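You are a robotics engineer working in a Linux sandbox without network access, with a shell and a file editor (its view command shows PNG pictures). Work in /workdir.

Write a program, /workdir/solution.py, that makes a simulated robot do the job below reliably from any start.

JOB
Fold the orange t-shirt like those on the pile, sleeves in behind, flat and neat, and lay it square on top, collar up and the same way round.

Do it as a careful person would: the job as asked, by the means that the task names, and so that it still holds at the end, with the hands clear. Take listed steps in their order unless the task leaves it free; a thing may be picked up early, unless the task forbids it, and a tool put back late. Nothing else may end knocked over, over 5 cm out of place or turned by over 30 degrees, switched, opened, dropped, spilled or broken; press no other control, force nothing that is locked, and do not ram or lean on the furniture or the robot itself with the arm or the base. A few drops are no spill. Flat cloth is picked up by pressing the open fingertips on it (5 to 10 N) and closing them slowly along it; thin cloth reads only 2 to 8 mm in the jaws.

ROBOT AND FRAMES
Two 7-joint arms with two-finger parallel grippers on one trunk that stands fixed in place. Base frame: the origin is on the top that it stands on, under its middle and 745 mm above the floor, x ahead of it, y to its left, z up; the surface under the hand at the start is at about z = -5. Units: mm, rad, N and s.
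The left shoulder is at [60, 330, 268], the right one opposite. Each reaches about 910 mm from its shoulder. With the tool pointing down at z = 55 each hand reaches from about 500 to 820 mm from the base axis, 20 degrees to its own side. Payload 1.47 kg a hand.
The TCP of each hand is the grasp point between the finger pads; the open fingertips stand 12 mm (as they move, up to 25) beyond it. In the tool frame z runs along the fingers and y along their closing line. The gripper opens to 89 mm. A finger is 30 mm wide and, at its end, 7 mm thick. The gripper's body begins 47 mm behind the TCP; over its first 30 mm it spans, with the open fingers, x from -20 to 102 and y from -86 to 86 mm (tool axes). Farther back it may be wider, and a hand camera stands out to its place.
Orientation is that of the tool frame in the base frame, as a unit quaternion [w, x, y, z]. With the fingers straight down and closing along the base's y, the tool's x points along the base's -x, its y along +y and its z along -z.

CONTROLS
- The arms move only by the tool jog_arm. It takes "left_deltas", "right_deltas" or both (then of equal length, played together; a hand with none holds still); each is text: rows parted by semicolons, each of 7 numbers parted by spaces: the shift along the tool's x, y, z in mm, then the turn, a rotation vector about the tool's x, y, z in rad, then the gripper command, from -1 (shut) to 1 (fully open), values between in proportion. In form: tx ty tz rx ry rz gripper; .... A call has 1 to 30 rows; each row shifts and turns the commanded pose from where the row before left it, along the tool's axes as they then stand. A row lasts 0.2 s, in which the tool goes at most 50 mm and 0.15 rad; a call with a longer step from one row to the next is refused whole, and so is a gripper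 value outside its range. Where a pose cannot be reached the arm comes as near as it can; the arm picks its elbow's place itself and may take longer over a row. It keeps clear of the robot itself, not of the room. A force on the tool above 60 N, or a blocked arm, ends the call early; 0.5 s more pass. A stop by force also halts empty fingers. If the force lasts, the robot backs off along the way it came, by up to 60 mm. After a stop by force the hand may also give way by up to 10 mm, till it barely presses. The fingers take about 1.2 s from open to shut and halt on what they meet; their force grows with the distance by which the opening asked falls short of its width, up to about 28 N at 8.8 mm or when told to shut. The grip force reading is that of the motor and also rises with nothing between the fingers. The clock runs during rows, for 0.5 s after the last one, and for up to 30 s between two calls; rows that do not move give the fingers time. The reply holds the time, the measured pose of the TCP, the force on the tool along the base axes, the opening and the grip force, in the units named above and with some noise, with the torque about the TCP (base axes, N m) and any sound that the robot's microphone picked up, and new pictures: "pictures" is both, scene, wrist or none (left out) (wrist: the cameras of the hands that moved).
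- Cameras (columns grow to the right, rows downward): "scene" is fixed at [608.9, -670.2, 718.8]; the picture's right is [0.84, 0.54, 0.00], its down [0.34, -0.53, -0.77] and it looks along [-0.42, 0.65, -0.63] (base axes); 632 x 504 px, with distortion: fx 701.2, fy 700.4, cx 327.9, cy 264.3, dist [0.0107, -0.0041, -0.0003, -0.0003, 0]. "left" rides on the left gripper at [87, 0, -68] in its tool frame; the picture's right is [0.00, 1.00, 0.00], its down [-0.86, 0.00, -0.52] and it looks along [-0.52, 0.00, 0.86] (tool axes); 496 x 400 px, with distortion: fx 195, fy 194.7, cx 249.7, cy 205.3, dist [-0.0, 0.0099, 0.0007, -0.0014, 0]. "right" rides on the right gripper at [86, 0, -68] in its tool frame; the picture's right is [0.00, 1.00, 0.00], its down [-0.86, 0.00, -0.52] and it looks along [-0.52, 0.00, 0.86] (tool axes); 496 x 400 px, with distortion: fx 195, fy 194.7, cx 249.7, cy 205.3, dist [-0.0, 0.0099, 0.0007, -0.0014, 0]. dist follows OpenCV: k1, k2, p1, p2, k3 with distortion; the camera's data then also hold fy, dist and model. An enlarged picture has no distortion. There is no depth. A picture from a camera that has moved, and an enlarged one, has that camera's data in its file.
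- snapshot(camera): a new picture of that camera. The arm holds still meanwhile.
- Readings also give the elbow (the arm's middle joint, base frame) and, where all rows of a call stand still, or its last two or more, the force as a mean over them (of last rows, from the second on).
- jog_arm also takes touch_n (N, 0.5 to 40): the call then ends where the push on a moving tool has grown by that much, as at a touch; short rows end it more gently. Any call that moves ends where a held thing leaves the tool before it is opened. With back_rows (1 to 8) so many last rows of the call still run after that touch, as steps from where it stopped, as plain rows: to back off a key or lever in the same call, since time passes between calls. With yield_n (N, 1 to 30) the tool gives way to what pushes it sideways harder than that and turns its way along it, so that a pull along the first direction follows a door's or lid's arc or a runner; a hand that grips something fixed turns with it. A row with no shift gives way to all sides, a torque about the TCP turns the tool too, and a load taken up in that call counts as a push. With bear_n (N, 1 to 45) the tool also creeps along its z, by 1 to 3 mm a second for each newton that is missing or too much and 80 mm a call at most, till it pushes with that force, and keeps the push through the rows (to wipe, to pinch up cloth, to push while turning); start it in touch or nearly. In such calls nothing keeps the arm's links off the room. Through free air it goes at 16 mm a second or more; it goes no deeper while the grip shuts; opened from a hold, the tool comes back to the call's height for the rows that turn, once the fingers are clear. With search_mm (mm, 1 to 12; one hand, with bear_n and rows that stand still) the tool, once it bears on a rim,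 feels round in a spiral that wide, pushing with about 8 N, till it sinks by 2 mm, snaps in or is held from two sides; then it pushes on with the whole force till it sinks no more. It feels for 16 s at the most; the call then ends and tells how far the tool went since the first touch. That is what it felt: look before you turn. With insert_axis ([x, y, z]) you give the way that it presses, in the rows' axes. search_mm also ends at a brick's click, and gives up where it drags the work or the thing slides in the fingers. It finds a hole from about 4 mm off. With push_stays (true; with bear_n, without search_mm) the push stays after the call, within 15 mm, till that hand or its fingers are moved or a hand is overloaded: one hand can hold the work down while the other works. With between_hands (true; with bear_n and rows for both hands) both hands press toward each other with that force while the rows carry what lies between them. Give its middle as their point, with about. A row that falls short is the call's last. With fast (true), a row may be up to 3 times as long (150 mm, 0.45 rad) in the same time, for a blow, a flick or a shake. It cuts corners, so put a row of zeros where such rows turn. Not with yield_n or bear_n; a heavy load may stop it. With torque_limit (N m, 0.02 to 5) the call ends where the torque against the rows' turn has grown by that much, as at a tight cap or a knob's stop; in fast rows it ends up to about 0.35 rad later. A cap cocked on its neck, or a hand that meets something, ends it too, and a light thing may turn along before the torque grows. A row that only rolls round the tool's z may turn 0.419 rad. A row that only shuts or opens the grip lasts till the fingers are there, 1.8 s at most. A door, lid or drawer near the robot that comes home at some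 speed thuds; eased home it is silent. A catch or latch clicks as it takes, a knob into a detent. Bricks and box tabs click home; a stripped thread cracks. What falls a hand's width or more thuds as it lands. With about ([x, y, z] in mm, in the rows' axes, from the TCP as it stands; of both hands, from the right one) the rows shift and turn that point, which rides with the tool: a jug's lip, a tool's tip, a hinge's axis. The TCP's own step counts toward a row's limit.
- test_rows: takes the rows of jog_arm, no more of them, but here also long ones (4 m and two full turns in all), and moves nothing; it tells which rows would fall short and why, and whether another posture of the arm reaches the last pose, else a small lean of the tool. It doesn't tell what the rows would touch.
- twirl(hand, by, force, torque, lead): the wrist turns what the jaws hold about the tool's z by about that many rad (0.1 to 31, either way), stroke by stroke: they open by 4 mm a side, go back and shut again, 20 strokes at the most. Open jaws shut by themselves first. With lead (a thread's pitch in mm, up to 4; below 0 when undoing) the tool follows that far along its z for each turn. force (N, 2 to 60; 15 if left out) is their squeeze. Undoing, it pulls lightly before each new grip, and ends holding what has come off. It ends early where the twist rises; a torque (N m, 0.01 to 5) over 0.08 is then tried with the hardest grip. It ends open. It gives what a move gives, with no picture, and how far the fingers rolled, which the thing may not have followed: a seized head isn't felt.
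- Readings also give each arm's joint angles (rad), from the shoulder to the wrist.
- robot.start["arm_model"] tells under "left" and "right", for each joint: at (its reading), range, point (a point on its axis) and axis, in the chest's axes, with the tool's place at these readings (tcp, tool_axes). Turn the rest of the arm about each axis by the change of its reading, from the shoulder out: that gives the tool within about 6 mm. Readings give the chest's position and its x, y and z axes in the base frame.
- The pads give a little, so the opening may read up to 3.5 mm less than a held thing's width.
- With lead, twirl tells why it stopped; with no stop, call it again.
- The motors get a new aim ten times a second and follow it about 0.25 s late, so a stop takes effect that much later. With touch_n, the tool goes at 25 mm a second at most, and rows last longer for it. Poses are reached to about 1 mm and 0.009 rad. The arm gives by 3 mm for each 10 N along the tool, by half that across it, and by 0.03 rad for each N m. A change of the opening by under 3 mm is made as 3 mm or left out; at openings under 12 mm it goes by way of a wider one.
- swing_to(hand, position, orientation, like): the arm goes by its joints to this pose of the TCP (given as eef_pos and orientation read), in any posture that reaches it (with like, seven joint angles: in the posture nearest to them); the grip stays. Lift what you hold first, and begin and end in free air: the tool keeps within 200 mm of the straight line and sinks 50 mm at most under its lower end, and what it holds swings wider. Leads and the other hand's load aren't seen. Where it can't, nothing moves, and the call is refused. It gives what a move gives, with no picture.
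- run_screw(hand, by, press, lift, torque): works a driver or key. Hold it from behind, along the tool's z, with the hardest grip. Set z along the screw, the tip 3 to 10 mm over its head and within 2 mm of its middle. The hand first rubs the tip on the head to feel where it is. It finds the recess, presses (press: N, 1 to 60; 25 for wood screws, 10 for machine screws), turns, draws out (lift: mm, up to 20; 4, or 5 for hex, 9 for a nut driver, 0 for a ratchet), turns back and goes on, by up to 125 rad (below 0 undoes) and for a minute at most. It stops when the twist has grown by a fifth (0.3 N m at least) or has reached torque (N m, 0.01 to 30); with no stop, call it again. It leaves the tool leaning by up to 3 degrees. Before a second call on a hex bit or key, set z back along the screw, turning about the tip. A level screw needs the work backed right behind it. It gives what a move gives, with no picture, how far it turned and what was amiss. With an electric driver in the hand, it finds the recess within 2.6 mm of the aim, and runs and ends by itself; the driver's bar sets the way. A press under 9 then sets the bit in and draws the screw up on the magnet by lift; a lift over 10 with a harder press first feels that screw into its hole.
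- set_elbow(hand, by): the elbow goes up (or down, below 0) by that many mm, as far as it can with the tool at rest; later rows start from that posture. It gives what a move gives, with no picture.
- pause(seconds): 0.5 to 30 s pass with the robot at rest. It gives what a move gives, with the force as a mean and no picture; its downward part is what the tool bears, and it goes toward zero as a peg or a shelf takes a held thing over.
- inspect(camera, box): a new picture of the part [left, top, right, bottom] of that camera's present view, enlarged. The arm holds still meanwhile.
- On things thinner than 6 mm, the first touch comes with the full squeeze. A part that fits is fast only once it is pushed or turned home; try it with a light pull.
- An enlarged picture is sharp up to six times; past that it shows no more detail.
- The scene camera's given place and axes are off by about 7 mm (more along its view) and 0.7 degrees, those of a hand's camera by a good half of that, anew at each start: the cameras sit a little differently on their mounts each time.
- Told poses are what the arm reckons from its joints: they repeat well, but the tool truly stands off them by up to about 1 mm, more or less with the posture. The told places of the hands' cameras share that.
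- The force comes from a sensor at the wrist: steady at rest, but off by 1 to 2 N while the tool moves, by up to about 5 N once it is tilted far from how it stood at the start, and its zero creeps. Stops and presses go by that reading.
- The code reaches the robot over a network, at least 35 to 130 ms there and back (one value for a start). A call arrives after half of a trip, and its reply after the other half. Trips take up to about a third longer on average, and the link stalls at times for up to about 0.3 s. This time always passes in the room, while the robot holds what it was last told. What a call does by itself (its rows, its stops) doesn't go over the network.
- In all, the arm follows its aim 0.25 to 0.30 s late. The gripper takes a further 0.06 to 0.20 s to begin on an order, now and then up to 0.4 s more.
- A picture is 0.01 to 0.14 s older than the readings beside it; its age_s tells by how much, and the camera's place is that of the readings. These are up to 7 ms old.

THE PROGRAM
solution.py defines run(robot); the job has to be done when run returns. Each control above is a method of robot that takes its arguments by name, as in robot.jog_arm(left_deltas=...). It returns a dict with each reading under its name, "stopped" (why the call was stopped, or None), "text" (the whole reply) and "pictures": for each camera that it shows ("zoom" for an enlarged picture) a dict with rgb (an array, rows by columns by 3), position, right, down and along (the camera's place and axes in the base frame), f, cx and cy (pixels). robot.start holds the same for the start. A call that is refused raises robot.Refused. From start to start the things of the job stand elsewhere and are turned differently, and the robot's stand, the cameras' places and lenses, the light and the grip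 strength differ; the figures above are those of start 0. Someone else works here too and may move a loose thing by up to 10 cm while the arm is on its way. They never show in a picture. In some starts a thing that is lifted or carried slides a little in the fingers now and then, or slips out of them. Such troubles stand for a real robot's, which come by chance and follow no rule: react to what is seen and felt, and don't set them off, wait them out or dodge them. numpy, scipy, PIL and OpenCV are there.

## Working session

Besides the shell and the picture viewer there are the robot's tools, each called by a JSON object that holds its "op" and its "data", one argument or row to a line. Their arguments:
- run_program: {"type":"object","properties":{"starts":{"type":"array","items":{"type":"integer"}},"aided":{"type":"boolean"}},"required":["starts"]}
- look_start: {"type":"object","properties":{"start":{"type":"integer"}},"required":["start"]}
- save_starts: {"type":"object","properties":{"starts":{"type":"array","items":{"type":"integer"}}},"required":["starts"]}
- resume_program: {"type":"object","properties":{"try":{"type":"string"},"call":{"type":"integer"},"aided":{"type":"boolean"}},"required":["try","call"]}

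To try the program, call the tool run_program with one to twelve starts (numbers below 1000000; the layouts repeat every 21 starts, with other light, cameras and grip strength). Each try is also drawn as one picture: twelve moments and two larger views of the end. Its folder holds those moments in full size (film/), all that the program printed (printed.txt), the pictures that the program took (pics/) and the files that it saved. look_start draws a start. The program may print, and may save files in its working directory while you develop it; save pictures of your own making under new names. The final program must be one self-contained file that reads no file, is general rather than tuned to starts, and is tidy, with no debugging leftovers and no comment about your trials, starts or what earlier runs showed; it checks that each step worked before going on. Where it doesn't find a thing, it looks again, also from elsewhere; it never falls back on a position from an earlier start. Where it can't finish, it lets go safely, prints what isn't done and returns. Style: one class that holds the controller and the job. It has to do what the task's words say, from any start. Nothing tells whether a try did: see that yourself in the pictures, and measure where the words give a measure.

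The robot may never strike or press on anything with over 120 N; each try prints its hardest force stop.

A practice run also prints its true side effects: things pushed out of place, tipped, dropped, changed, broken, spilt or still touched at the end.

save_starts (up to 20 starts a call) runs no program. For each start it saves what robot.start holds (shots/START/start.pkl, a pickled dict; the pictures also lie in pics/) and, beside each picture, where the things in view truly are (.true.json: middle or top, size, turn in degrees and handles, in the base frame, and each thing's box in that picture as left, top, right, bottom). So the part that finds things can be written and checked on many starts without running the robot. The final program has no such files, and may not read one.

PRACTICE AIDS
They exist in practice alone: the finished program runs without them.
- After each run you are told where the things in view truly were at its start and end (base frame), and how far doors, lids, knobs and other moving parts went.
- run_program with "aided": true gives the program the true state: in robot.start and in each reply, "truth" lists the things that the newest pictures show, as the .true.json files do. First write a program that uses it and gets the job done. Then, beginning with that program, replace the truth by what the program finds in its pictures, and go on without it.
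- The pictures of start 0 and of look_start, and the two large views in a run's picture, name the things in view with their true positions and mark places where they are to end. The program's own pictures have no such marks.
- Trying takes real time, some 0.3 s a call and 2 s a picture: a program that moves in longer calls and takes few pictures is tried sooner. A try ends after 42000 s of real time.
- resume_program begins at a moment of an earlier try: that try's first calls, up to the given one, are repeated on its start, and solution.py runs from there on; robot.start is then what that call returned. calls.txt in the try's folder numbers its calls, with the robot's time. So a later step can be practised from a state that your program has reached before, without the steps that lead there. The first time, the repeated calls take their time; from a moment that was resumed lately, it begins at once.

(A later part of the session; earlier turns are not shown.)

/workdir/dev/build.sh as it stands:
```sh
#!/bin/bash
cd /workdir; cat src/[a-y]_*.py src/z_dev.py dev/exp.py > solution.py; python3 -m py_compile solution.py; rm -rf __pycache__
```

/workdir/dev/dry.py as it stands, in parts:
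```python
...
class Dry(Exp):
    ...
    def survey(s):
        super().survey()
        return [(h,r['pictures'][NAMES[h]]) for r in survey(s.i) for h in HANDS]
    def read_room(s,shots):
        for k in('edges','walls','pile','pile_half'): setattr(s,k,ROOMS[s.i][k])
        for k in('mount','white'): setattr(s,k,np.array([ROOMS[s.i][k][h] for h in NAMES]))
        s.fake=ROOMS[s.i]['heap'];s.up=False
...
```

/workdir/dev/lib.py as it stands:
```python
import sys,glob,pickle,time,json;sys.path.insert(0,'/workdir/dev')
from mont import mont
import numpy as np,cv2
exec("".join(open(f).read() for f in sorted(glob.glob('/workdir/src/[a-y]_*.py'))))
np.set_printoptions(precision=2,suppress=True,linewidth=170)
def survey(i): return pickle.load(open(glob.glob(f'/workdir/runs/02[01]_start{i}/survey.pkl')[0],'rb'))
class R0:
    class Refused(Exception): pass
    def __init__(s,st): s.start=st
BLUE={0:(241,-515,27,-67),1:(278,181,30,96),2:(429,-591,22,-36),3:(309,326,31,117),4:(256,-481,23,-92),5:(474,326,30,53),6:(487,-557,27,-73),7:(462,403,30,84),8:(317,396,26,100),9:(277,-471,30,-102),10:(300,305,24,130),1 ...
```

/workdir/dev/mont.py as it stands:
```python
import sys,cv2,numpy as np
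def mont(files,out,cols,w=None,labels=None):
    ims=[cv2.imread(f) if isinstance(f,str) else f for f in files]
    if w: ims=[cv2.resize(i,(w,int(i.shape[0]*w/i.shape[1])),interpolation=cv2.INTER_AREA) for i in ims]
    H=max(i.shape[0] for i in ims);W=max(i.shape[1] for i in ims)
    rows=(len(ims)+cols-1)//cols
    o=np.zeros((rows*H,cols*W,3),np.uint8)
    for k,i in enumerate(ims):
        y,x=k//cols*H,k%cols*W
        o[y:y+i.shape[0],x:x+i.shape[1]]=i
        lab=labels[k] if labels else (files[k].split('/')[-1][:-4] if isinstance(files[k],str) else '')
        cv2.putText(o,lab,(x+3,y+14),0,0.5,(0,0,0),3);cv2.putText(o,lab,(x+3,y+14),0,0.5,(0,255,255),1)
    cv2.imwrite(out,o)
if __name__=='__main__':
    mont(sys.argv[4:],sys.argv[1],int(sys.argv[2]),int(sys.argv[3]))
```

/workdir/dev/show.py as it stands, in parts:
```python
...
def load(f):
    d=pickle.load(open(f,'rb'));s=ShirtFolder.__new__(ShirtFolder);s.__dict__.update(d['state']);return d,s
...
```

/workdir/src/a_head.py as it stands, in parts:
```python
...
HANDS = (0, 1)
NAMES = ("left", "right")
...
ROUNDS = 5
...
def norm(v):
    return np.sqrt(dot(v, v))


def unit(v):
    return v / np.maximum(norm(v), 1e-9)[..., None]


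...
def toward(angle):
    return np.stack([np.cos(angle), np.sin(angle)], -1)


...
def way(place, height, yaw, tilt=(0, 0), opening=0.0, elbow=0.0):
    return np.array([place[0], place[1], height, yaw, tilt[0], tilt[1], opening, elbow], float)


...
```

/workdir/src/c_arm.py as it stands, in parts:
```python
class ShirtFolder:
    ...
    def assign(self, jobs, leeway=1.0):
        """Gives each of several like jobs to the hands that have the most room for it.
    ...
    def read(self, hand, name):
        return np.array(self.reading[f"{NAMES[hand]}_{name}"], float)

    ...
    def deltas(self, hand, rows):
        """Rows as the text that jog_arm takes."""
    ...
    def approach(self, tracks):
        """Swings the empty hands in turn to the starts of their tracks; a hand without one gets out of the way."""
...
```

View /workdir/dev/m.png

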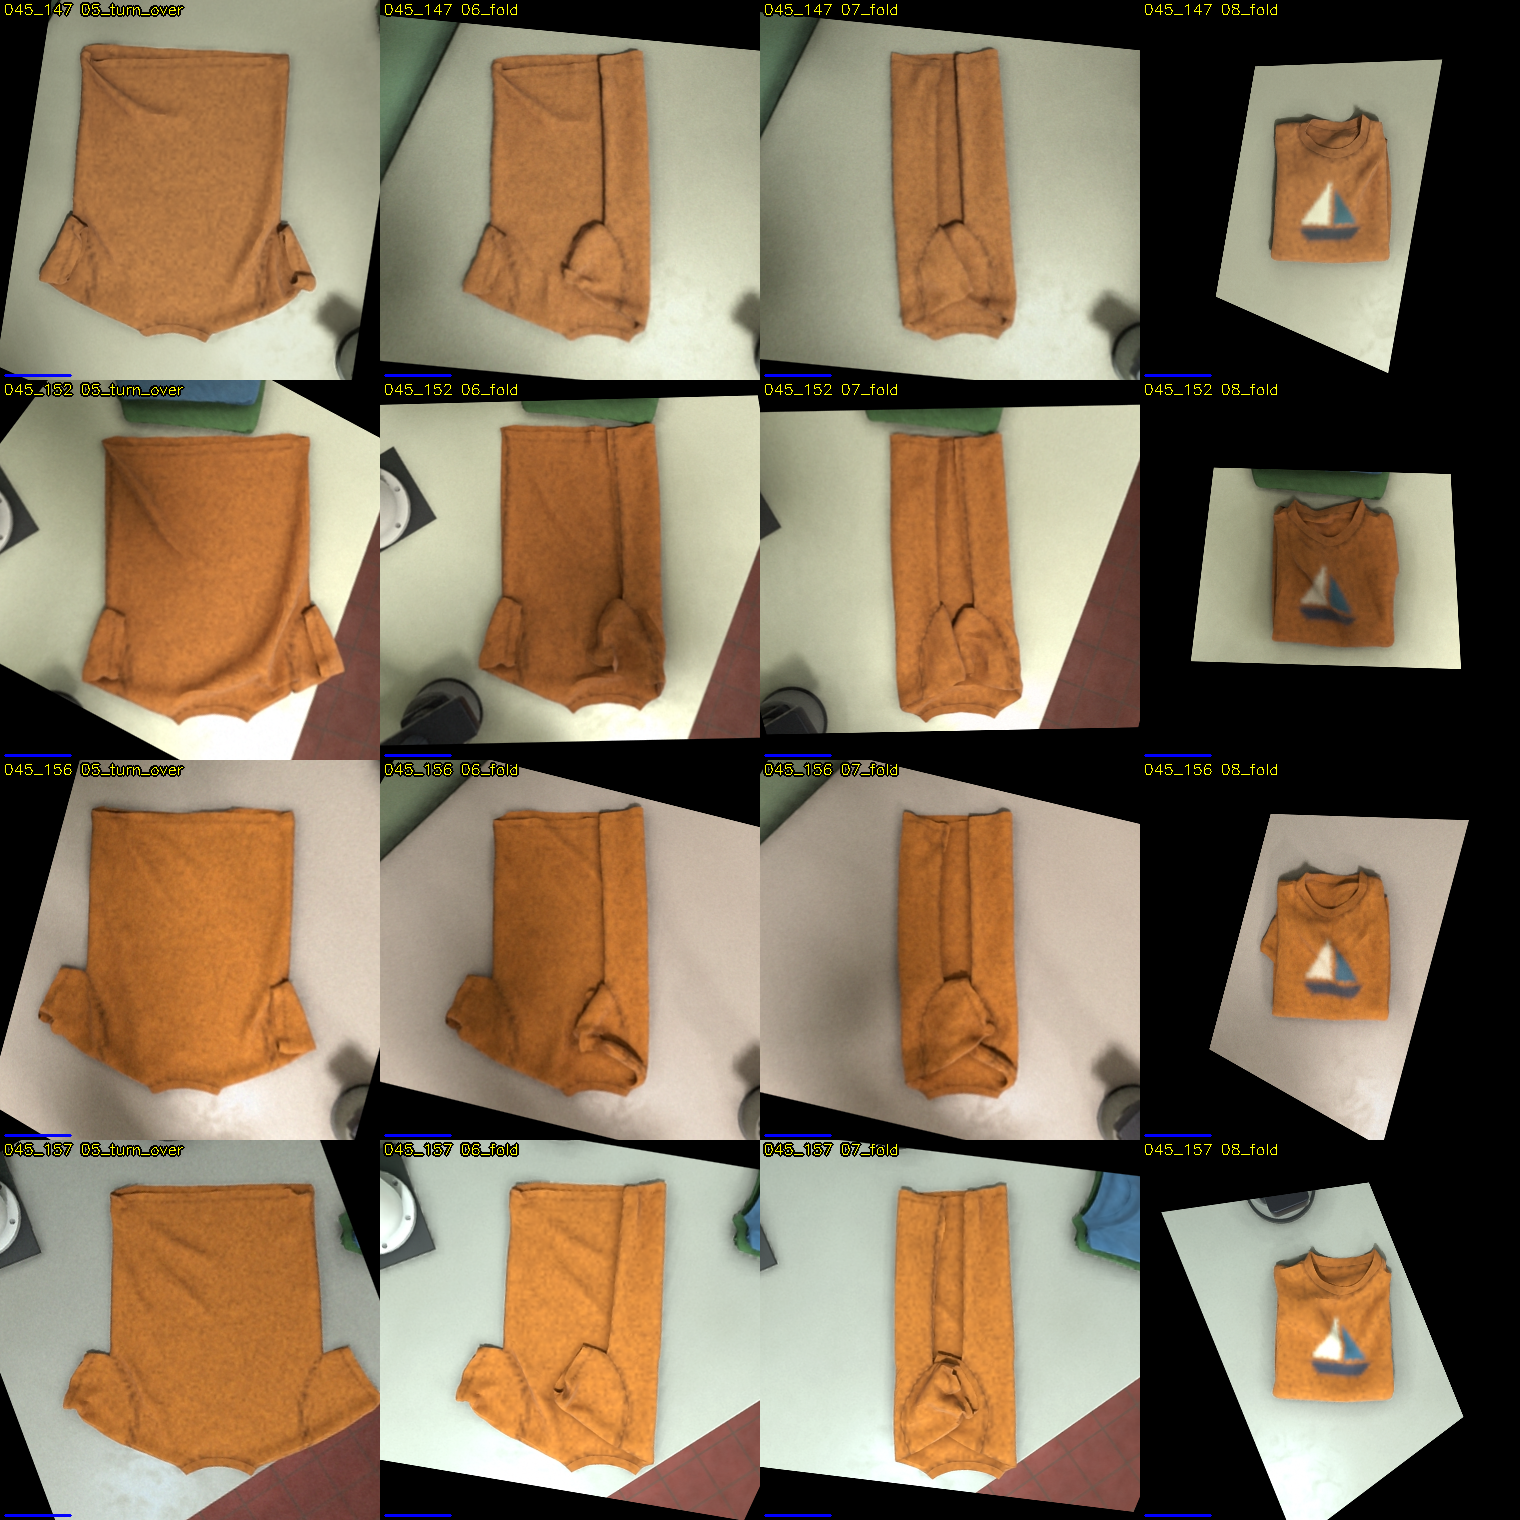

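```bash
cd /workdir && f(){ echo "=== $1"; grep -E "^#($2) " runs/045_start$1/log.txt | sed 's/own=.*//' | cut -c1-330; }; f 148 '20|21|7[2-4]|7[89]|8[0-5]'; f 154 '5[7-9]|6[0-4]'; f 159 '11[5-9]|12[01]'; f 161 '2[89]|3[0-5]|12[7-9]|13[0-4]'
```

```text
=== 148
#20 [293s t=None] LOOK 02_spread z=-1.4 
#20 [353s t=None] SITE staging_site cost=51 [337.71 -21.75   4.28] 59s
#20 [375s t=None] SITE trail_out cost=21 [150.96   6.46   5.59] 23s
#20 [376s t=None] HOLD room=21 cost=2 0:[110.0, -189.0] yaw=-0.4 tilt=0.12,0.12 j3=0.1
#21 [391s t=102.8]   move<settle<approach<reach_for<reach_for  253 119 492 o=27.6 F=0 0 1 q=1.0 -0.4 0.0 1.6 -0.3 2.0 2.0 | 248 -289 492 o=88.7 F=-0 0 0 q=-0.1 -0.6 -0.0 1.8 0.3 2.1 -2.1
#21 [392s t=102.8] TROUBLE free_hem: there is no free way for the arms
#72 [473s t=175.4] REFUSED swing_to it found no way there; nothing moved
#73 [475s t=177.6]   swing<swing<approach<reach_for<reach_for  265 394 584 o=27.6 F=0 0 0 q=-0.3 -0.4 0.0 1.3 0.0 2.2 1.1 | 117 -537 583 o=88.7 F=-0 0 0 q=-1.2 -0.4 -0.0 1.3 -0.0 2.3 -1.6
#74 [475s t=177.6] REFUSED swing_to it found no way there; nothing moved
#74 [475s t=177.6] TROUBLE free_hem: there is no free way for the arms
#78 [482s t=None] LOOK 04_spread z=-1.4 
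#78 [497s t=None] SITE staging_site cost=50 [284.17  25.73   4.34] 15s
#78 [507s t=None] SITE trail_out cost=11 [110.28 -21.41   5.7 ] 10s
#78 [507s t=None] HOLD room=24 cost=1 0:[108.0, -186.0] yaw=-0.4 tilt=0.14,0.14 j3=0.0
#79 [522s t=210.8]   move<settle<approach<reach_for<reach_for  265 393 583 o=27.6 F=0 0 0 q=-0.3 -0.4 0.0 1.3 0.0 2.2 1.1 | 186 -185 492 o=88.7 F=-0 0 0 q=1.2 -0.6 0.0 1.8 -0.3 2.2 2.1
#80 [524s t=213.1]   swing<swing<approach<reach_for<reach_for  265 393 583 o=27.6 F=0 0 0 q=-0.3 -0.4 0.0 1.3 0.0 2.2 1.1 | 271 -288 583 o=88.7 F=-0 0 0 q=0.2 -0.4 -0.0 1.3 -0.0 2.2 1.6
#81 [526s t=214.4]   swing<swing<approach<reach_for<reach_for  271 287 583 o=27.6 F=0 0 0 q=0.2 -0.4 0.0 1.3 0.0 2.2 1.1 | 271 -288 583 o=88.7 F=-0 0 0 q=0.2 -0.4 -0.0 1.3 -0.0 2.2 1.6
#82 [528s t=217.1]   swing<swing<approach<reach_for<reach_for  110 -183 123 o=27.6 F=0 0 -0 q=1.4 0.2 0.0 2.1 0.1 0.7 1.0 | 271 -288 583 o=88.7 F=-0 0 0 q=0.2 -0.4 -0.0 1.3 -0.0 2.2 1.6
#83 [543s t=218.5]   move<take_hold<trail_out<free_hem  110 -186 30 o=27.9 F=-0 2 8 q=1.4 0.4 0.1 2.1 0.2 0.5 0.9 | 271 -288 583 o=88.7 F=-0 0 0 q=0.2 -0.4 -0.0 1.3 -0.0 2.2 1.6
#84 [683s t=224.9]   move<take_hold<trail_out<free_hem  111 -184 28 o=4.7 F=-0 1 7 q=1.4 0.4 0.1 2.1 0.2 0.5 0.9 | 271 -287 583 o=88.7 F=-0 -0 0 q=0.2 -0.4 -0.0 1.3 -0.0 2.2 1.6
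#85 [717s t=226.5]   move<trail_out<free_hem  110 -183 176 o=4.3 F=-0 -0 -1 q=1.4 0.2 0.1 2.0 0.1 0.9 1.0 | 271 -287 583 o=88.7 F=-0 0 0 q=0.2 -0.4 -0.0 1.3 -0.0 2.2 1.6 SHORT ['(row 5: the arm would meet the other arm; short by 6.0 mm and 0.0 rad)']
#85 [717s t=226.5] TIGHT [36. 81. -0.]
#85 [717s t=226.5] TROUBLE free_hem: a move fell short
=== 154
#57 [1418s t=None] LOOK 05_turn_over z=-2.2 
#57 [1418s t=None] LIES 0 True miss=9 sur=8 up=False [375.53 214.98   4.51]
#57 [1418s t=None] HOLD room=23 cost=4 0:[516.0, 170.0] yaw=-1.8 tilt=0.01,0.39 j3=0.2 1:[500.0, -173.0] yaw=1.4 tilt=0.00,0.55 j3=-0.4
#58 [1420s t=223.4]   move<settle<approach<reach_for<reach_for  250 42 491 o=29.5 F=0 0 -0 q=1.1 -0.5 0.0 1.9 -0.1 1.6 0.5 | 271 -286 583 o=25.6 F=0 0 -0 q=0.2 -0.5 -0.0 1.3 -0.0 2.2 1.5
#59 [1422s t=227.6]   swing<swing<approach<reach_for<reach_for  250 42 491 o=29.5 F=0 0 -0 q=1.1 -0.5 0.0 1.9 -0.1 1.6 0.5 | 500 -173 122 o=25.6 F=0 0 0 q=0.7 0.1 -0.3 2.2 0.1 0.8 -1.1
#60 [1424s t=230.5]   swing<swing<approach<reach_for<reach_for  516 170 123 o=29.5 F=-0 0 -0 q=0.2 0.2 0.1 2.1 -0.0 0.8 -1.4 | 500 -173 123 o=25.6 F=0 0 0 q=0.7 0.1 -0.3 2.2 0.1 0.8 -1.1
#61 [1426s t=232.3]   move<settle<approach<reach_for<reach_for  516 170 123 o=29.5 F=-0 0 0 q=0.2 0.2 0.1 2.1 -0.0 0.8 -1.4 | 500 -174 123 o=29.5 F=0 0 0 q=0.7 0.1 -0.3 2.2 0.1 0.8 -1.1
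#62 [1432s t=233.7]   move<take_hold<fold_once  518 169 27 o=29.5 F=0 1 3 q=0.2 0.4 0.1 2.2 -0.1 0.6 -1.4 | 501 -172 27 o=29.5 F=0 -0 4 q=0.7 0.4 -0.3 2.2 0.2 0.6 -1.2
#63 [1475s t=236.1]   move<take_hold<fold_once  517 170 26 o=2.5 F=-1 0 6 q=0.2 0.4 0.1 2.2 -0.1 0.6 -1.4 | 500 -173 27 o=2.9 F=-1 0 7 q=0.7 0.4 -0.3 2.3 0.2 0.5 -1.2
#64 [1603s t=242.2]   move<fold_once  393 195 131 o=24.5 F=0 0 -0 q=-1.2 -0.7 1.2 2.5 -2.0 -0.7 0.7 | 271 -128 130 o=23.8 F=-0 2 -0 q=1.0 -0.6 0.1 3.0 -0.7 0.7 0.2
#64 [1604s t=242.2] TROUBLE fold_and_stack: there is no free way for the arms
=== 159
#115 [2206s t=None] LOOK 13_fold z=-3.3 
#115 [2206s t=None] LIES 3 True miss=26 sur=2 up=True [ 357.58 -393.69    1.83]
#116 [2208s t=357.9]   swing<swing<approach<look<look  187 87 490 o=23.9 F=0 -0 0 q=1.4 -0.5 0.0 1.7 -0.3 2.0 1.8 | 253 -339 492 o=88.7 F=0 0 -1 q=-0.0 -0.7 -0.0 1.9 -0.0 2.0 -0.6
#117 [2209s t=359.7]   move<settle<approach<look<look  186 87 490 o=88.7 F=0 -0 0 q=1.4 -0.5 0.0 1.7 -0.3 2.0 1.8 | 253 -339 492 o=88.7 F=1 0 -1 q=-0.0 -0.7 -0.0 1.9 -0.0 2.0 -0.6
#118 [2209s t=None] LOOK 14_see_pile z=-3.3 
#119 [2211s t=361.7]   swing<swing<approach<look<look  156 65 490 o=88.7 F=0 -0 0 q=1.3 -0.3 0.1 1.6 -0.2 2.1 2.4 | 253 -339 492 o=88.7 F=0 0 -1 q=-0.0 -0.7 -0.0 1.9 -0.0 2.0 -0.6
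#120 [2212s t=None] LOOK 15_see_pile z=-3.3 
#120 [2213s t=None] HOLD room=-5 cost=155 1:[402.0, -290.0] yaw=-1.3 tilt=0.42,0.42 j3=0.0
#121 [2215s t=364.8]   move<settle<approach<reach_for<reach_for  156 66 491 o=88.7 F=0 -0 1 q=1.3 -0.3 0.1 1.6 -0.2 2.1 2.4 | 253 -339 492 o=56.0 F=1 0 -1 q=-0.0 -0.7 -0.0 1.9 -0.0 2.0 -0.6
#121 [2216s t=364.8] TROUBLE lay_on_pile: there is no free way for the arms
=== 161
#28 [697s t=120.3]   swing<swing<approach<look<look  258 106 485 o=88.3 F=-0 -0 0 q=1.0 -0.5 0.0 1.8 -0.3 1.9 1.5 | 270 -287 577 o=32.5 F=0 0 0 q=0.2 -0.5 0.0 1.4 0.0 2.2 -0.2
#29 [698s t=None] LOOK 03_trail_out z=-8.1 
#29 [698s t=None] HOLD room=7 cost=14 0:[84.0, 90.0] yaw=0.3 tilt=0.10,0.10 j3=0.0 1:[475.0, 230.0] yaw=3.5 tilt=0.02,0.02 j3=0.0
#30 [700s t=122.5]   move<settle<approach<reach_for<reach_for  259 106 486 o=28.5 F=-0 0 -0 q=1.0 -0.5 0.0 1.8 -0.3 1.8 1.5 | 271 -287 577 o=28.5 F=0 0 0 q=0.2 -0.5 0.0 1.4 0.0 2.2 -0.2
#31 [702s t=125.2]   swing<swing<approach<reach_for<reach_for  87 90 117 o=28.5 F=0 -0 0 q=1.3 -0.7 0.1 3.0 0.2 0.9 1.6 | 271 -287 577 o=28.5 F=0 -0 0 q=0.2 -0.5 0.0 1.4 0.0 2.2 -0.2
#32 [705s t=128.6]   swing<swing<approach<reach_for<reach_for  87 90 116 o=28.5 F=0 -0 0 q=1.3 -0.7 0.1 3.0 0.2 0.9 1.6 | 475 229 116 o=28.5 F=0 0 0 q=0.9 0.9 0.0 1.0 -0.0 1.2 -2.5
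#33 [716s t=130.0]   move<take_hold<free_hem  88 89 22 o=28.8 F=0 0 6 q=1.4 -0.2 0.1 3.0 0.3 0.4 1.5 | 475 230 21 o=28.5 F=1 1 5 q=0.9 1.1 0.1 1.0 -0.0 1.0 -2.5
#34 [893s t=136.4]   move<take_hold<free_hem  88 90 22 o=4.3 F=0 -0 5 q=1.4 -0.2 0.1 3.0 0.3 0.4 1.5 | 475 231 21 o=5.9 F=0 1 7 q=0.9 1.1 0.1 1.0 -0.0 1.0 -2.5
#35 [1027s t=141.4]   move<free_hem  106 -126 399 o=4.3 F=0 0 -0 q=1.2 -0.0 0.2 1.6 0.1 1.6 1.7 | 482 -4 389 o=5.3 F=-0 -0 0 q=0.6 0.2 0.1 1.3 -0.0 1.6 -2.8 SHORT ['(row 18: the arm would meet the other arm; short by 12.0 mm and 0.0 rad)']
#35 [1027s t=141.4] TROUBLE free_hem: a move fell short
#127 [2816s t=None] LOOK 13_see_pile z=-8.1 
#127 [2817s t=None] HOLD room=5 cost=55 1:[231.0, 175.0] yaw=1.7 tilt=0.42,0.42 j3=0.0
#128 [2819s t=427.5]   move<settle<approach<reach_for<reach_for  392 518 486 o=88.3 F=0 0 0 q=-0.6 -0.0 -0.1 1.3 0.3 2.0 -2.2 | 95 105 487 o=55.5 F=0 -0 0 q=1.4 0.0 0.1 1.3 -0.0 1.9 1.0
#129 [2822s t=430.6]   swing<swing<approach<reach_for<reach_for  392 518 486 o=88.3 F=0 0 0 q=-0.6 -0.0 -0.1 1.3 0.3 2.0 -2.2 | 241 177 275 o=55.5 F=1 -0 0 q=1.0 0.4 0.0 1.4 0.3 1.6 -0.7
#130 [2822s t=431.8]   swing<swing<approach<reach_for<reach_for  392 518 486 o=88.3 F=0 0 0 q=-0.6 -0.0 -0.1 1.3 0.3 2.0 -2.2 | 240 176 114 o=55.5 F=0 -0 -0 q=1.1 0.5 0.0 1.6 0.4 1.2 -0.8
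#131 [2824s t=434.2]   swing<swing<approach<reach_for<reach_for  224 192 577 o=88.3 F=0 0 -0 q=0.7 -0.5 0.0 1.4 0.0 2.2 -1.6 | 240 176 115 o=55.5 F=1 -0 -0 q=1.1 0.5 -0.0 1.6 0.4 1.2 -0.8
#132 [2855s t=438.1]   move<lay_on_pile  225 192 576 o=88.3 F=0 0 -0 q=0.7 -0.5 0.0 1.4 0.0 2.2 -1.6 | 225 175 23 o=8.1 F=-0 -1 4 q=1.1 0.7 0.0 1.7 0.4 1.0 -0.8
#133 [2938s t=444.8]   move<lay_on_pile  225 192 576 o=88.3 F=0 0 -0 q=0.7 -0.5 0.0 1.4 0.0 2.2 -1.6 | 372 425 186 o=6.8 F=1 -1 -1 q=1.2 1.0 0.1 0.8 -0.1 0.8 -1.6
#134 [2952s t=446.1]   move<lay_on_pile  225 192 576 o=88.3 F=0 0 0 q=0.7 -0.5 0.0 1.4 0.0 2.2 -1.6 | 377 452 170 o=6.8 F=0 -1 -0 q=1.2 1.3 0.1 0.3 -0.1 0.9 -1.6 SHORT ['(row 2: the arm is stretched; short by 30.0 mm and 0.0 rad)']
#134 [2952s t=446.1] TROUBLE lay_on_pile: a move fell short
```

```bash
cd /workdir && grep -E "HOLD|TROUBLE|LOOK|STOP|TIGHT" runs/045_start148/log.txt | sed 's/neck.*//' | cut -c1-250 | sed -n '8,80p'; python3 dev/show.py '045_start148/*' 6 260 330
```

```text
#25 [420s t=None] HOLD room=22 cost=2 0:[110.0, -189.0] yaw=-0.4 tilt=0.14,0.14 j3=0.1
#74 [475s t=177.6] TROUBLE free_hem: there is no free way for the arms
#78 [482s t=None] LOOK 04_spread z=-1.4 own=[[204, -233, 0], [259, -271, 0], [294, -295, 4], [132, -192, 0]] 
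#78 [507s t=None] HOLD room=24 cost=1 0:[108.0, -186.0] yaw=-0.4 tilt=0.14,0.14 j3=0.0
#85 [717s t=226.5] TIGHT [36. 81. -0.]
#85 [717s t=226.5] TROUBLE free_hem: a move fell short
#88 [800s t=231.1] TIGHT [18. 81. -1.]
#91 [805s t=None] LOOK 05_spread z=-1.4 own=[[204, -233, 0], [259, -271, 1], [294, -294, 5], [128, -198, 0]] 
#91 [827s t=None] HOLD room=33 cost=0 0:[271.0, -332.0] yaw=-1.1 tilt=0.00,0.00 j3=0.0
#102 [1095s t=None] LOOK 06_trail_out z=-1.4 own=[[175, -188, 1], [188, -176, 4], [310, -146, 39], [293, -156, 6]] 
#102 [1096s t=None] HOLD room=3 cost=23 0:[500.0, -210.0] yaw=-3.1 tilt=0.06,0.06 j3=-0.4 1:[123.0, -237.0] yaw=-0.2 tilt=0.06,0.06 j3=-0.5
#116 [1432s t=None] LOOK 07_free_hem z=-1.4 own=[[61, -56, 1], [77, -97, 9], [403, -118, 16], [357, -42, 2]] 
#116 [1433s t=None] HOLD room=5 cost=21 0:[398.0, -304.0] yaw=-1.1 tilt=0.11,0.11 j3=0.5 1:[170.0, 24.0] yaw=-1.0 tilt=0.13,0.13 j3=0.0
#127 [1692s t=None] LOOK 08_free_hem z=-1.4 own=[[42, -106, 5], [64, -92, 10], [314, -126, 31], [327, -42, 1]] 
#127 [1692s t=None] HOLD room=1 cost=32 0:[314.0, -43.0] yaw=0.5 tilt=0.06,0.06 j3=0.3 1:[19.0, -224.0] yaw=3.1 tilt=0.08,0.08 j3=0.4
#136 [1909s t=377.3]   move<free_hem STOP stopped in row 3 (right hand): the held thing left the tool; the commanded pose is now the measured one 313 -43 100 o=2.8 F=0 -0 1 q=0.7 0.2 0.3 2.2 -0.0 0.8 1.5 | 19 -214 99 o=0.0 F=-0 0 0 q=1.5 -1.0 0.4 3.1
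#136 [1909s t=377.3] TROUBLE free_hem: stopped in row 3 (right hand): the held thing left the tool; the commanded pose is now the measured one
#143 [1962s t=None] LOOK 09_spread z=-1.4 own=[[38, -116, 1], [58, -108, 5], [310, -120, 25], [320, -26, 1]] 
#143 [1986s t=None] HOLD room=33 cost=0 1:[391.0, -293.0] yaw=-0.7 tilt=0.00,0.00 j3=0.0
#153 [2258s t=None] LOOK 10_trail_out z=-1.4 own=[[110, -189, 1], [180, -200, 1], [354, -181, 44], [254, -123, 10]] 
#153 [2259s t=None] HOLD room=10 cost=14 0:[521.0, -139.0] yaw=-2.8 tilt=0.00,0.00 j3=1.2 1:[115.0, -186.0] yaw=0.1 tilt=0.12,0.12 j3=-0.8
#164 [2500s t=None] LOOK 11_free_hem z=-1.4 own=[[20, -176, 3], [151, 2, 3], [472, -112, 2], [188, -124, 45]] 
#164 [2501s t=None] HOLD room=12 cost=16 0:[416.0, -296.0] yaw=-1.2 tilt=0.19,0.19 j3=0.1 1:[179.0, 28.0] yaw=-1.1 tilt=0.18,0.18 j3=-0.8
#175 [2694s t=None] LOOK 12_free_hem z=-1.4 own=[[137, 50, 5], [38, -184, 1], [374, -108, 30], [450, -44, 3]] 
#175 [2695s t=None] HOLD room=2 cost=24 0:[160.0, 58.0] yaw=-2.0 tilt=0.00,0.00 j3=0.5 1:[34.0, -188.0] yaw=0.7 tilt=0.04,0.04 j3=0.0
#181 [2782s t=526.9]   move<free_hem STOP stopped in row 4 (right hand): the held thing left the tool; the commanded pose is now the measured one 158 58 122 o=2.5 F=0 0 0 q=0.8 -0.5 0.5 2.8 0.3 0.8 -1.1 | 33 -182 122 o=0.3 F=-0 0 0 q=1.8 -1.0 0.0 3.1
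#181 [2782s t=526.9] TROUBLE free_hem: stopped in row 4 (right hand): the held thing left the tool; the commanded pose is now the measured one
#188 [2810s t=None] LOOK 13_spread z=-1.4 own=[[154, 54, 4], [19, -148, 1], [363, -94, 26], [439, -33, 4]] 
#188 [2833s t=None] HOLD room=33 cost=0 1:[398.0, -275.0] yaw=-0.8 tilt=0.00,0.00 j3=0.0
#197 [3000s t=None] LOOK 14_trail_out z=-1.4 own=[[114, -69, 6], [143, -153, 1], [327, -215, 34], [289, -126, 0]] 
#197 [3001s t=None] HOLD room=11 cost=20 0:[454.0, -318.0] yaw=-3.6 tilt=0.14,0.14 j3=0.4 1:[87.0, -125.0] yaw=-0.5 tilt=0.38,0.38 j3=0.4
#209 [3178s t=None] LOOK 15_free_hem z=-1.4 own=[[25, -153, 1], [117, -93, 1], [299, -218, 37], [311, -61, 3]] 
#209 [3179s t=None] HOLD room=-8 cost=118 0:[384.0, -347.0] yaw=-1.6 tilt=0.12,0.12 j3=0.6 1:[300.0, -67.0] yaw=0.6 tilt=0.50,0.50 j3=1.3
#209 [3179s t=None] TROUBLE free_hem: the arms have no room for the next step
#213 [3182s t=None] LOOK 16_spread z=-1.4 own=[[25, -153, 1], [117, -93, 1], [299, -218, 37], [311, -61, 3]] 
#213 [3203s t=None] HOLD room=33 cost=0 1:[377.0, -347.0] yaw=-0.8 tilt=0.00,0.00 j3=0.0
#222 [3356s t=None] LOOK 17_trail_out z=-1.4 own=[[216, -156, 1], [235, -130, 4], [351, -240, 26], [236, -38, 35]] 
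#222 [3356s t=None] HOLD room=7 cost=19 0:[499.0, -222.0] yaw=-0.4 tilt=0.13,0.13 j3=0.2 1:[157.0, -111.0] yaw=-0.6 tilt=0.01,0.01 j3=0.8
#233 [3532s t=None] LOOK 18_free_hem z=-1.4 own=[[73, -186, 2], [95, -174, 1], [335, -182, 0], [158, -65, 5]] 
#233 [3533s t=None] HOLD room=4 cost=26 0:[376.0, -296.0] yaw=-0.8 tilt=0.07,0.07 j3=0.0 1:[158.0, -77.0] yaw=1.7 tilt=0.07,0.07 j3=-0.1
#244 [3671s t=None] LOOK 19_free_hem z=-1.4 own=[[163, 69, 3], [387, 31, 1], [383, -176, 29], [65, -208, 5]] 
#244 [3672s t=None] HOLD room=8 cost=13 0:[393.0, 41.0] yaw=0.6 tilt=0.02,0.02 j3=-0.1 1:[71.0, -214.0] yaw=0.7 tilt=0.10,0.10 j3=0.7
#255 [3843s t=None] LOOK 20_free_hem z=-1.4 own=[[304, -61, 13], [424, -282, 14], [403, 9, 7], [18, -196, 8]] 
#255 [3844s t=None] HOLD room=-53 cost=487 0:[416.0, -305.0] yaw=-1.5 tilt=0.29,0.29 j3=1.3 1:[401.0, 1.0] yaw=1.6 tilt=0.38,0.38 j3=-0.5
#255 [3844s t=None] TROUBLE free_hem: the arms have no room for the next step
#259 [3847s t=None] LOOK 21_spread z=-1.4 own=[[304, -61, 13], [424, -282, 14], [403, 9, 7], [18, -196, 8]] 
#259 [3872s t=None] HOLD room=19 cost=3 0:[24.0, -191.0] yaw=0.3 tilt=0.15,0.15 j3=-0.0
#272 [4033s t=None] LOOK 22_trail_out z=-1.4 own=[[237, -106, 23], [149, -112, 1], [294, -98, 0], [500, -278, 12]] 
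#272 [4034s t=None] HOLD room=17 cost=5 0:[497.0, -283.0] yaw=-0.5 tilt=0.03,0.03 j3=-0.5 1:[121.0, -99.0] yaw=-0.5 tilt=0.10,0.10 j3=0.7
#283 [4211s t=None] LOOK 23_free_hem z=-1.4 own=[[187, -114, 6], [17, -173, 1], [134, 65, 4], [391, -306, 14]] 
#283 [4212s t=None] HOLD room=12 cost=10 0:[384.0, -308.0] yaw=-0.9 tilt=0.11,0.11 j3=0.9 1:[134.0, 53.0] yaw=-1.1 tilt=0.11,0.11 j3=0.5
#294 [4327s t=None] LOOK 24_free_hem z=-1.4 own=[[452, -17, 14], [185, 68, 1], [-25, -182, 10], [416, -301, 12]] 
#294 [4327s t=None] TROUBLE fold_and_stack: the shirt does not come to lie flat on its face
```

View /workdir/dev/m.png

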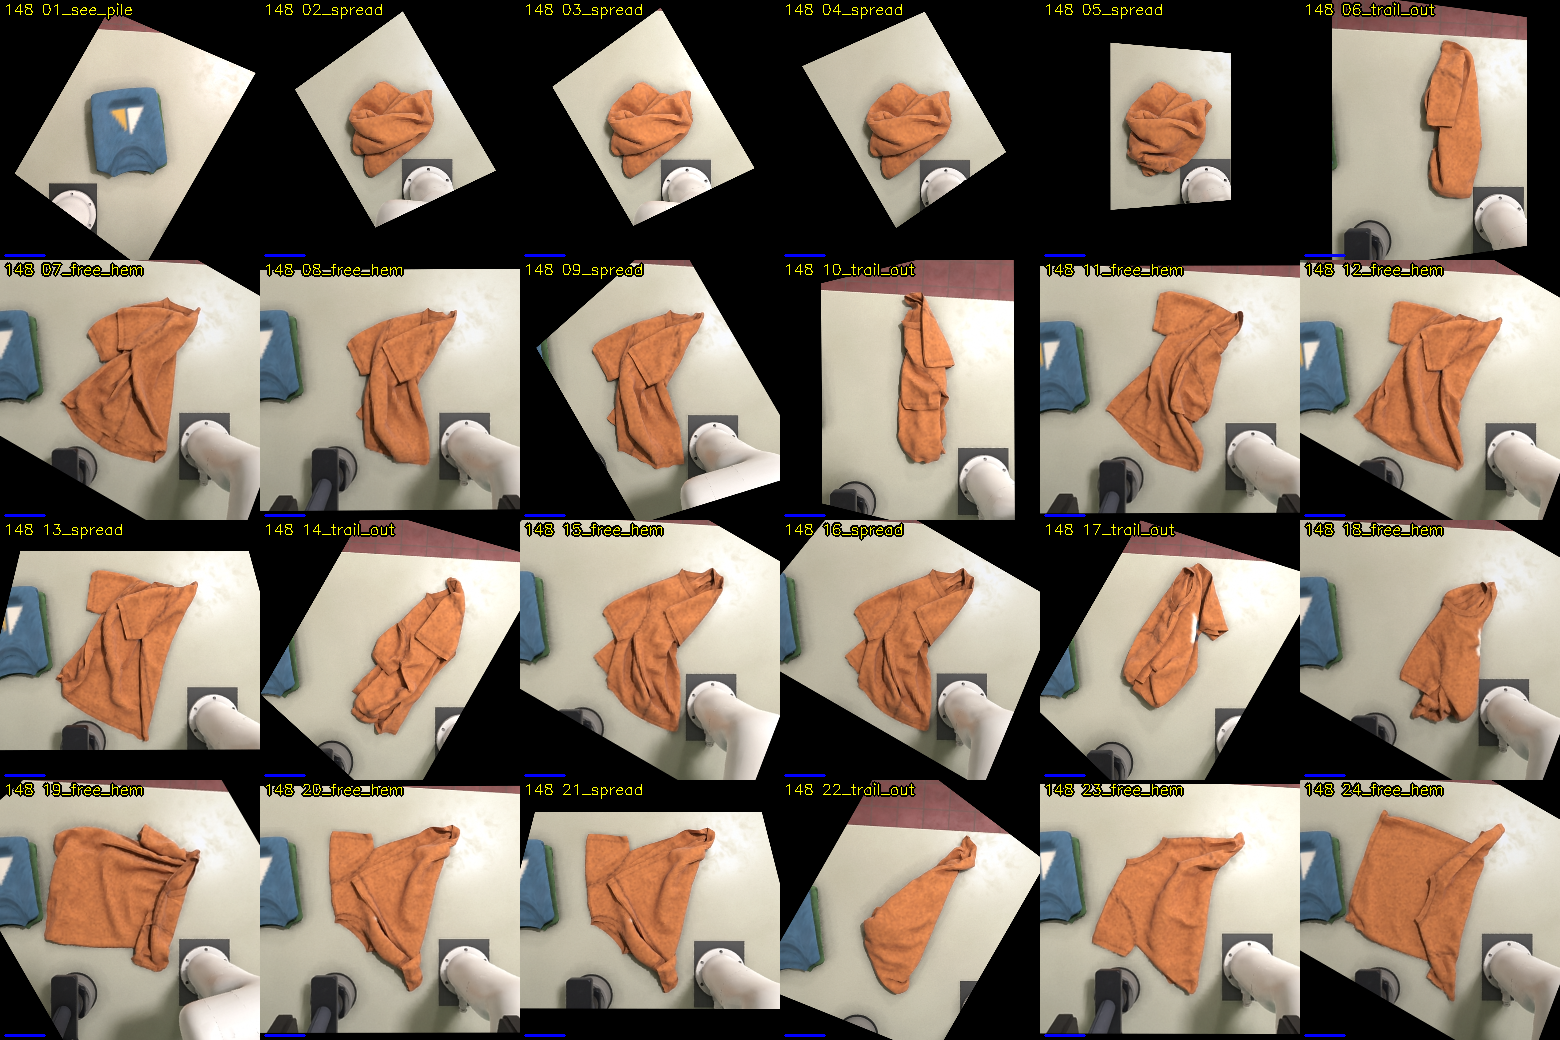

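```bash
cd /workdir && cp dev/exp.py dev/exp060.py && cat > dev/exp.py <<'E'
RESUME = {}; ROUNDS = 1
class Exp(Dev):
    def vary(s, n): s.random = np.random.default_rng(n)
    def do_job(s):
        s.read_room(s.survey()); out = []; R = s.random; t0 = time.time()
        while time.time() - t0 < 420:
            mid = R.uniform((60, -350), (550, 350)); d = R.uniform(130, 260) * toward(R.uniform(-.3, 3.4))
            job = np.array([[way(p, R.choice([110, 200, 400, 520]), R.uniform(-3, 3)) for p in (mid + d, mid - d)]] * 2)
            c, room, tr = s.assign([job])[0]
            if room < 22: continue
            try: s.approach(tr)
            except RuntimeError as e: continue
            for k in range(14):
                h = k % 2; w = s.state[h].copy(); o = s.state[1 - h]
                aim = np.r_[o[:2] + R.uniform(0, 1) * (s.shoulder[1 - h, :2] - o[:2]) + R.normal(0, 70, 2), R.uniform(10, 500)]
                if k >= 10: aim = np.r_[R.normal(0, 50), R.uniform(-330, 330), R.uniform(10, 400)]
                w[:3] += unit(aim - w[:3]) * min(norm(aim - w[:3]), 420)
                rows = s.rows({h: [w]}, 15, .1)[h][:30]
                try: r = s.robot.r.test_rows(**{NAMES[h] + "_deltas": s.deltas(h, rows)})
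                except s.robot.Refused as e: print(e); continue
                out.append(dict(h=h, q=[s.read(g, "joint angles") for g in HANDS], rows=rows, text=r["text"], keys=list(r), z=s.table_z))
            pickle.dump(dict(out=out, start={k: v for k, v in s.robot.start.items()}), open("probe.pkl", "wb"))
        print(len(out))
E
dev/build.sh
```

```text
(no output)
```

{"op": "run_program", "data": {
  "starts": [0,4],
  "aided": true
}}

```text
start 0: the program ran to its end; ended at 563 s after 958 calls; force stops 0; side effects: none; picture: runs/061_start0/film.png
truly, at the start (base frame, mm): orange t-shirt middle [255.0, -180.0, 21.0], its own corners (two of the hem, then the upper outer ends) [[271.0, -169.0, -3.0], [204.0, -164.0, -3.0], [162.0, -161.0, 1.0], [353.0, -169.0, -4.0]], the middle of its top edge [161.0, -114.0, -3.0], 24% lying open; folded blue t-shirt middle [241.0, -515.0, 27.0], turned -67.0 degrees; folded green t-shirt middle [249.0, -501.0, 5.0], turned -70.0 degrees
truly, at the end (base frame, mm): orange t-shirt middle [255.0, -180.0, 21.0], its own corners (two of the hem, then the upper outer ends) [[271.0, -169.0, -3.0], [204.0, -164.0, -3.0], [162.0, -161.0, 1.0], [353.0, -169.0, -4.0]], the middle of its top edge [161.0, -114.0, -3.0], 24% lying open
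504

start 4: the program ran to its end; ended at 369 s after 623 calls; force stops 0; side effects: none; picture: runs/061_start4/film.png
truly, at the start (base frame, mm): orange t-shirt middle [266.0, -110.0, 18.0], its own corners (two of the hem, then the upper outer ends) [[285.0, -113.0, -7.0], [241.0, -63.0, -7.0], [212.0, -32.0, -3.0], [345.0, -170.0, -7.0]], the middle of its top edge [244.0, 3.0, -6.0], 24% lying open; folded blue t-shirt middle [256.0, -481.0, 23.0], turned -92.0 degrees; folded green t-shirt middle [267.0, -477.0, 2.0], turned -95.0 degrees
truly, at the end (base frame, mm): orange t-shirt middle [266.0, -110.0, 18.0], its own corners (two of the hem, then the upper outer ends) [[285.0, -113.0, -7.0], [241.0, -63.0, -7.0], [212.0, -32.0, -3.0], [345.0, -170.0, -7.0]], the middle of its top edge [244.0, 3.0, -6.0], 24% lying open; folded blue t-shirt middle [256.0, -481.0, 23.0], turned -92.0 degrees; folded green t-shirt middle [267.0, -477.0, 2.0], turned -95.0 degrees
378
```

```bash
cd /workdir && cat > /tmp/p.py <<'E'
import sys;sys.path.insert(0,'/workdir/dev')
from lib import *
import re,collections
C=collections.Counter()
for f in glob.glob('runs/061_start*/probe.pkl'):
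    d=pickle.load(open(f,'rb'))
    for o in d['out'][:6]: print(o['keys'],o['text'][:600])
    for o in d['out']:
        m=re.search(r'rows? (\d+)[^:]*: ([a-z\' ]+)',o['text'])
        C[m and m.group(2)]+=1
print(C)
E
python3 /tmp/p.py
```

```text
['stopped', 'text', 'left hand would fall short', 'truth', 'pictures'] left hand would fall short: row 23, 24, 25, 26, 27, 28 (row 23: the arm would meet the other arm; short by 7.0 mm and 0.017 rad; another posture of the arm reaches the last pose)
['stopped', 'text', 'every row is in reach', 'truth', 'pictures'] every row is in reach
['stopped', 'text', 'every row is in reach', 'truth', 'pictures'] every row is in reach
['stopped', 'text', 'right hand would fall short', 'truth', 'pictures'] right hand would fall short: row 10, 11, 12, 13, 14, 15, 16, 17, 18, 19, 20, 21, 22 (row 10: the arm would meet the other arm; short by 9.0 mm and 0.0 rad; no clear posture reaches the last pose from here)
['stopped', 'text', 'left hand would fall short', 'truth', 'pictures'] left hand would fall short: row 17, 18, 19, 20, 21, 22, 23, 24, 25, 26, 27, 28 (row 17: the arm would meet the other arm; short by 7.0 mm and 0.0 rad; no clear posture reaches the last pose from here; it does with the tool turned by [0.052, -0.506, 0.105] rad about the base axes)
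['stopped', 'text', 'right hand would fall short', 'truth', 'pictures'] right hand would fall short: row 17, 18, 19, 20, 21, 22, 23, 24, 25, 26, 27, 28 (row 17: the arm would meet the other arm; short by 4.0 mm and 0.0 rad; no clear posture reaches the last pose from here)
['stopped', 'text', 'left hand would fall short', 'truth', 'pictures'] left hand would fall short: row 25, 26, 27, 28 (row 25: the arm would meet the other arm; short by 10.0 mm and 0.0 rad; no clear posture reaches the last pose from here; it does with the tool turned by [-0.244, -0.105, -0.017] rad about the base axes)
['stopped', 'text', 'every row is in reach', 'truth', 'pictures'] every row is in reach
['stopped', 'text', 'left hand would fall short', 'truth', 'pictures'] left hand would fall short: row 19, 20, 21, 22, 23, 24, 25, 26, 27, 28, 29 (row 19: the arm would meet the other arm; short by 12.0 mm and 0.0 rad; no clear posture reaches the last pose from here; it does with the tool turned by [-0.192, -0.471, -0.105] rad about the base axes)
['stopped', 'text', 'right hand would fall short', 'truth', 'pictures'] right hand would fall short: row 24, 25, 26, 27, 28 (row 24: the arm would meet the other arm; short by 15.0 mm and 0.0 rad; no clear posture reaches the last pose from here; it does with the tool turned by [0.017, 0.262, 0.0] rad about the base axes)
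['stopped', 'text', 'left hand would fall short', 'truth', 'pictures'] left hand would fall short: row 21, 22, 23, 24, 25, 26, 27, 28, 29 (row 21: the arm would meet the other arm; short by 12.0 mm and 0.0 rad; no clear posture reaches the last pose from here; it does with the tool turned by [-0.105, -0.244, 0.017] rad about the base axes)
['stopped', 'text', 'right hand would fall short', 'truth', 'pictures'] right hand would fall short: row 22, 23, 24, 25, 26, 27, 28 (row 22: the arm would meet the other arm; short by 8.0 mm and 0.0 rad; no clear posture reaches the last pose from here; it does with the tool turned by [0.052, 0.524, 0.0] rad about the base axes)
Counter({'the arm would meet the other arm': 433, None: 375, "the arm would meet the robot's body": 71, 'the arm is stretched': 3})
```

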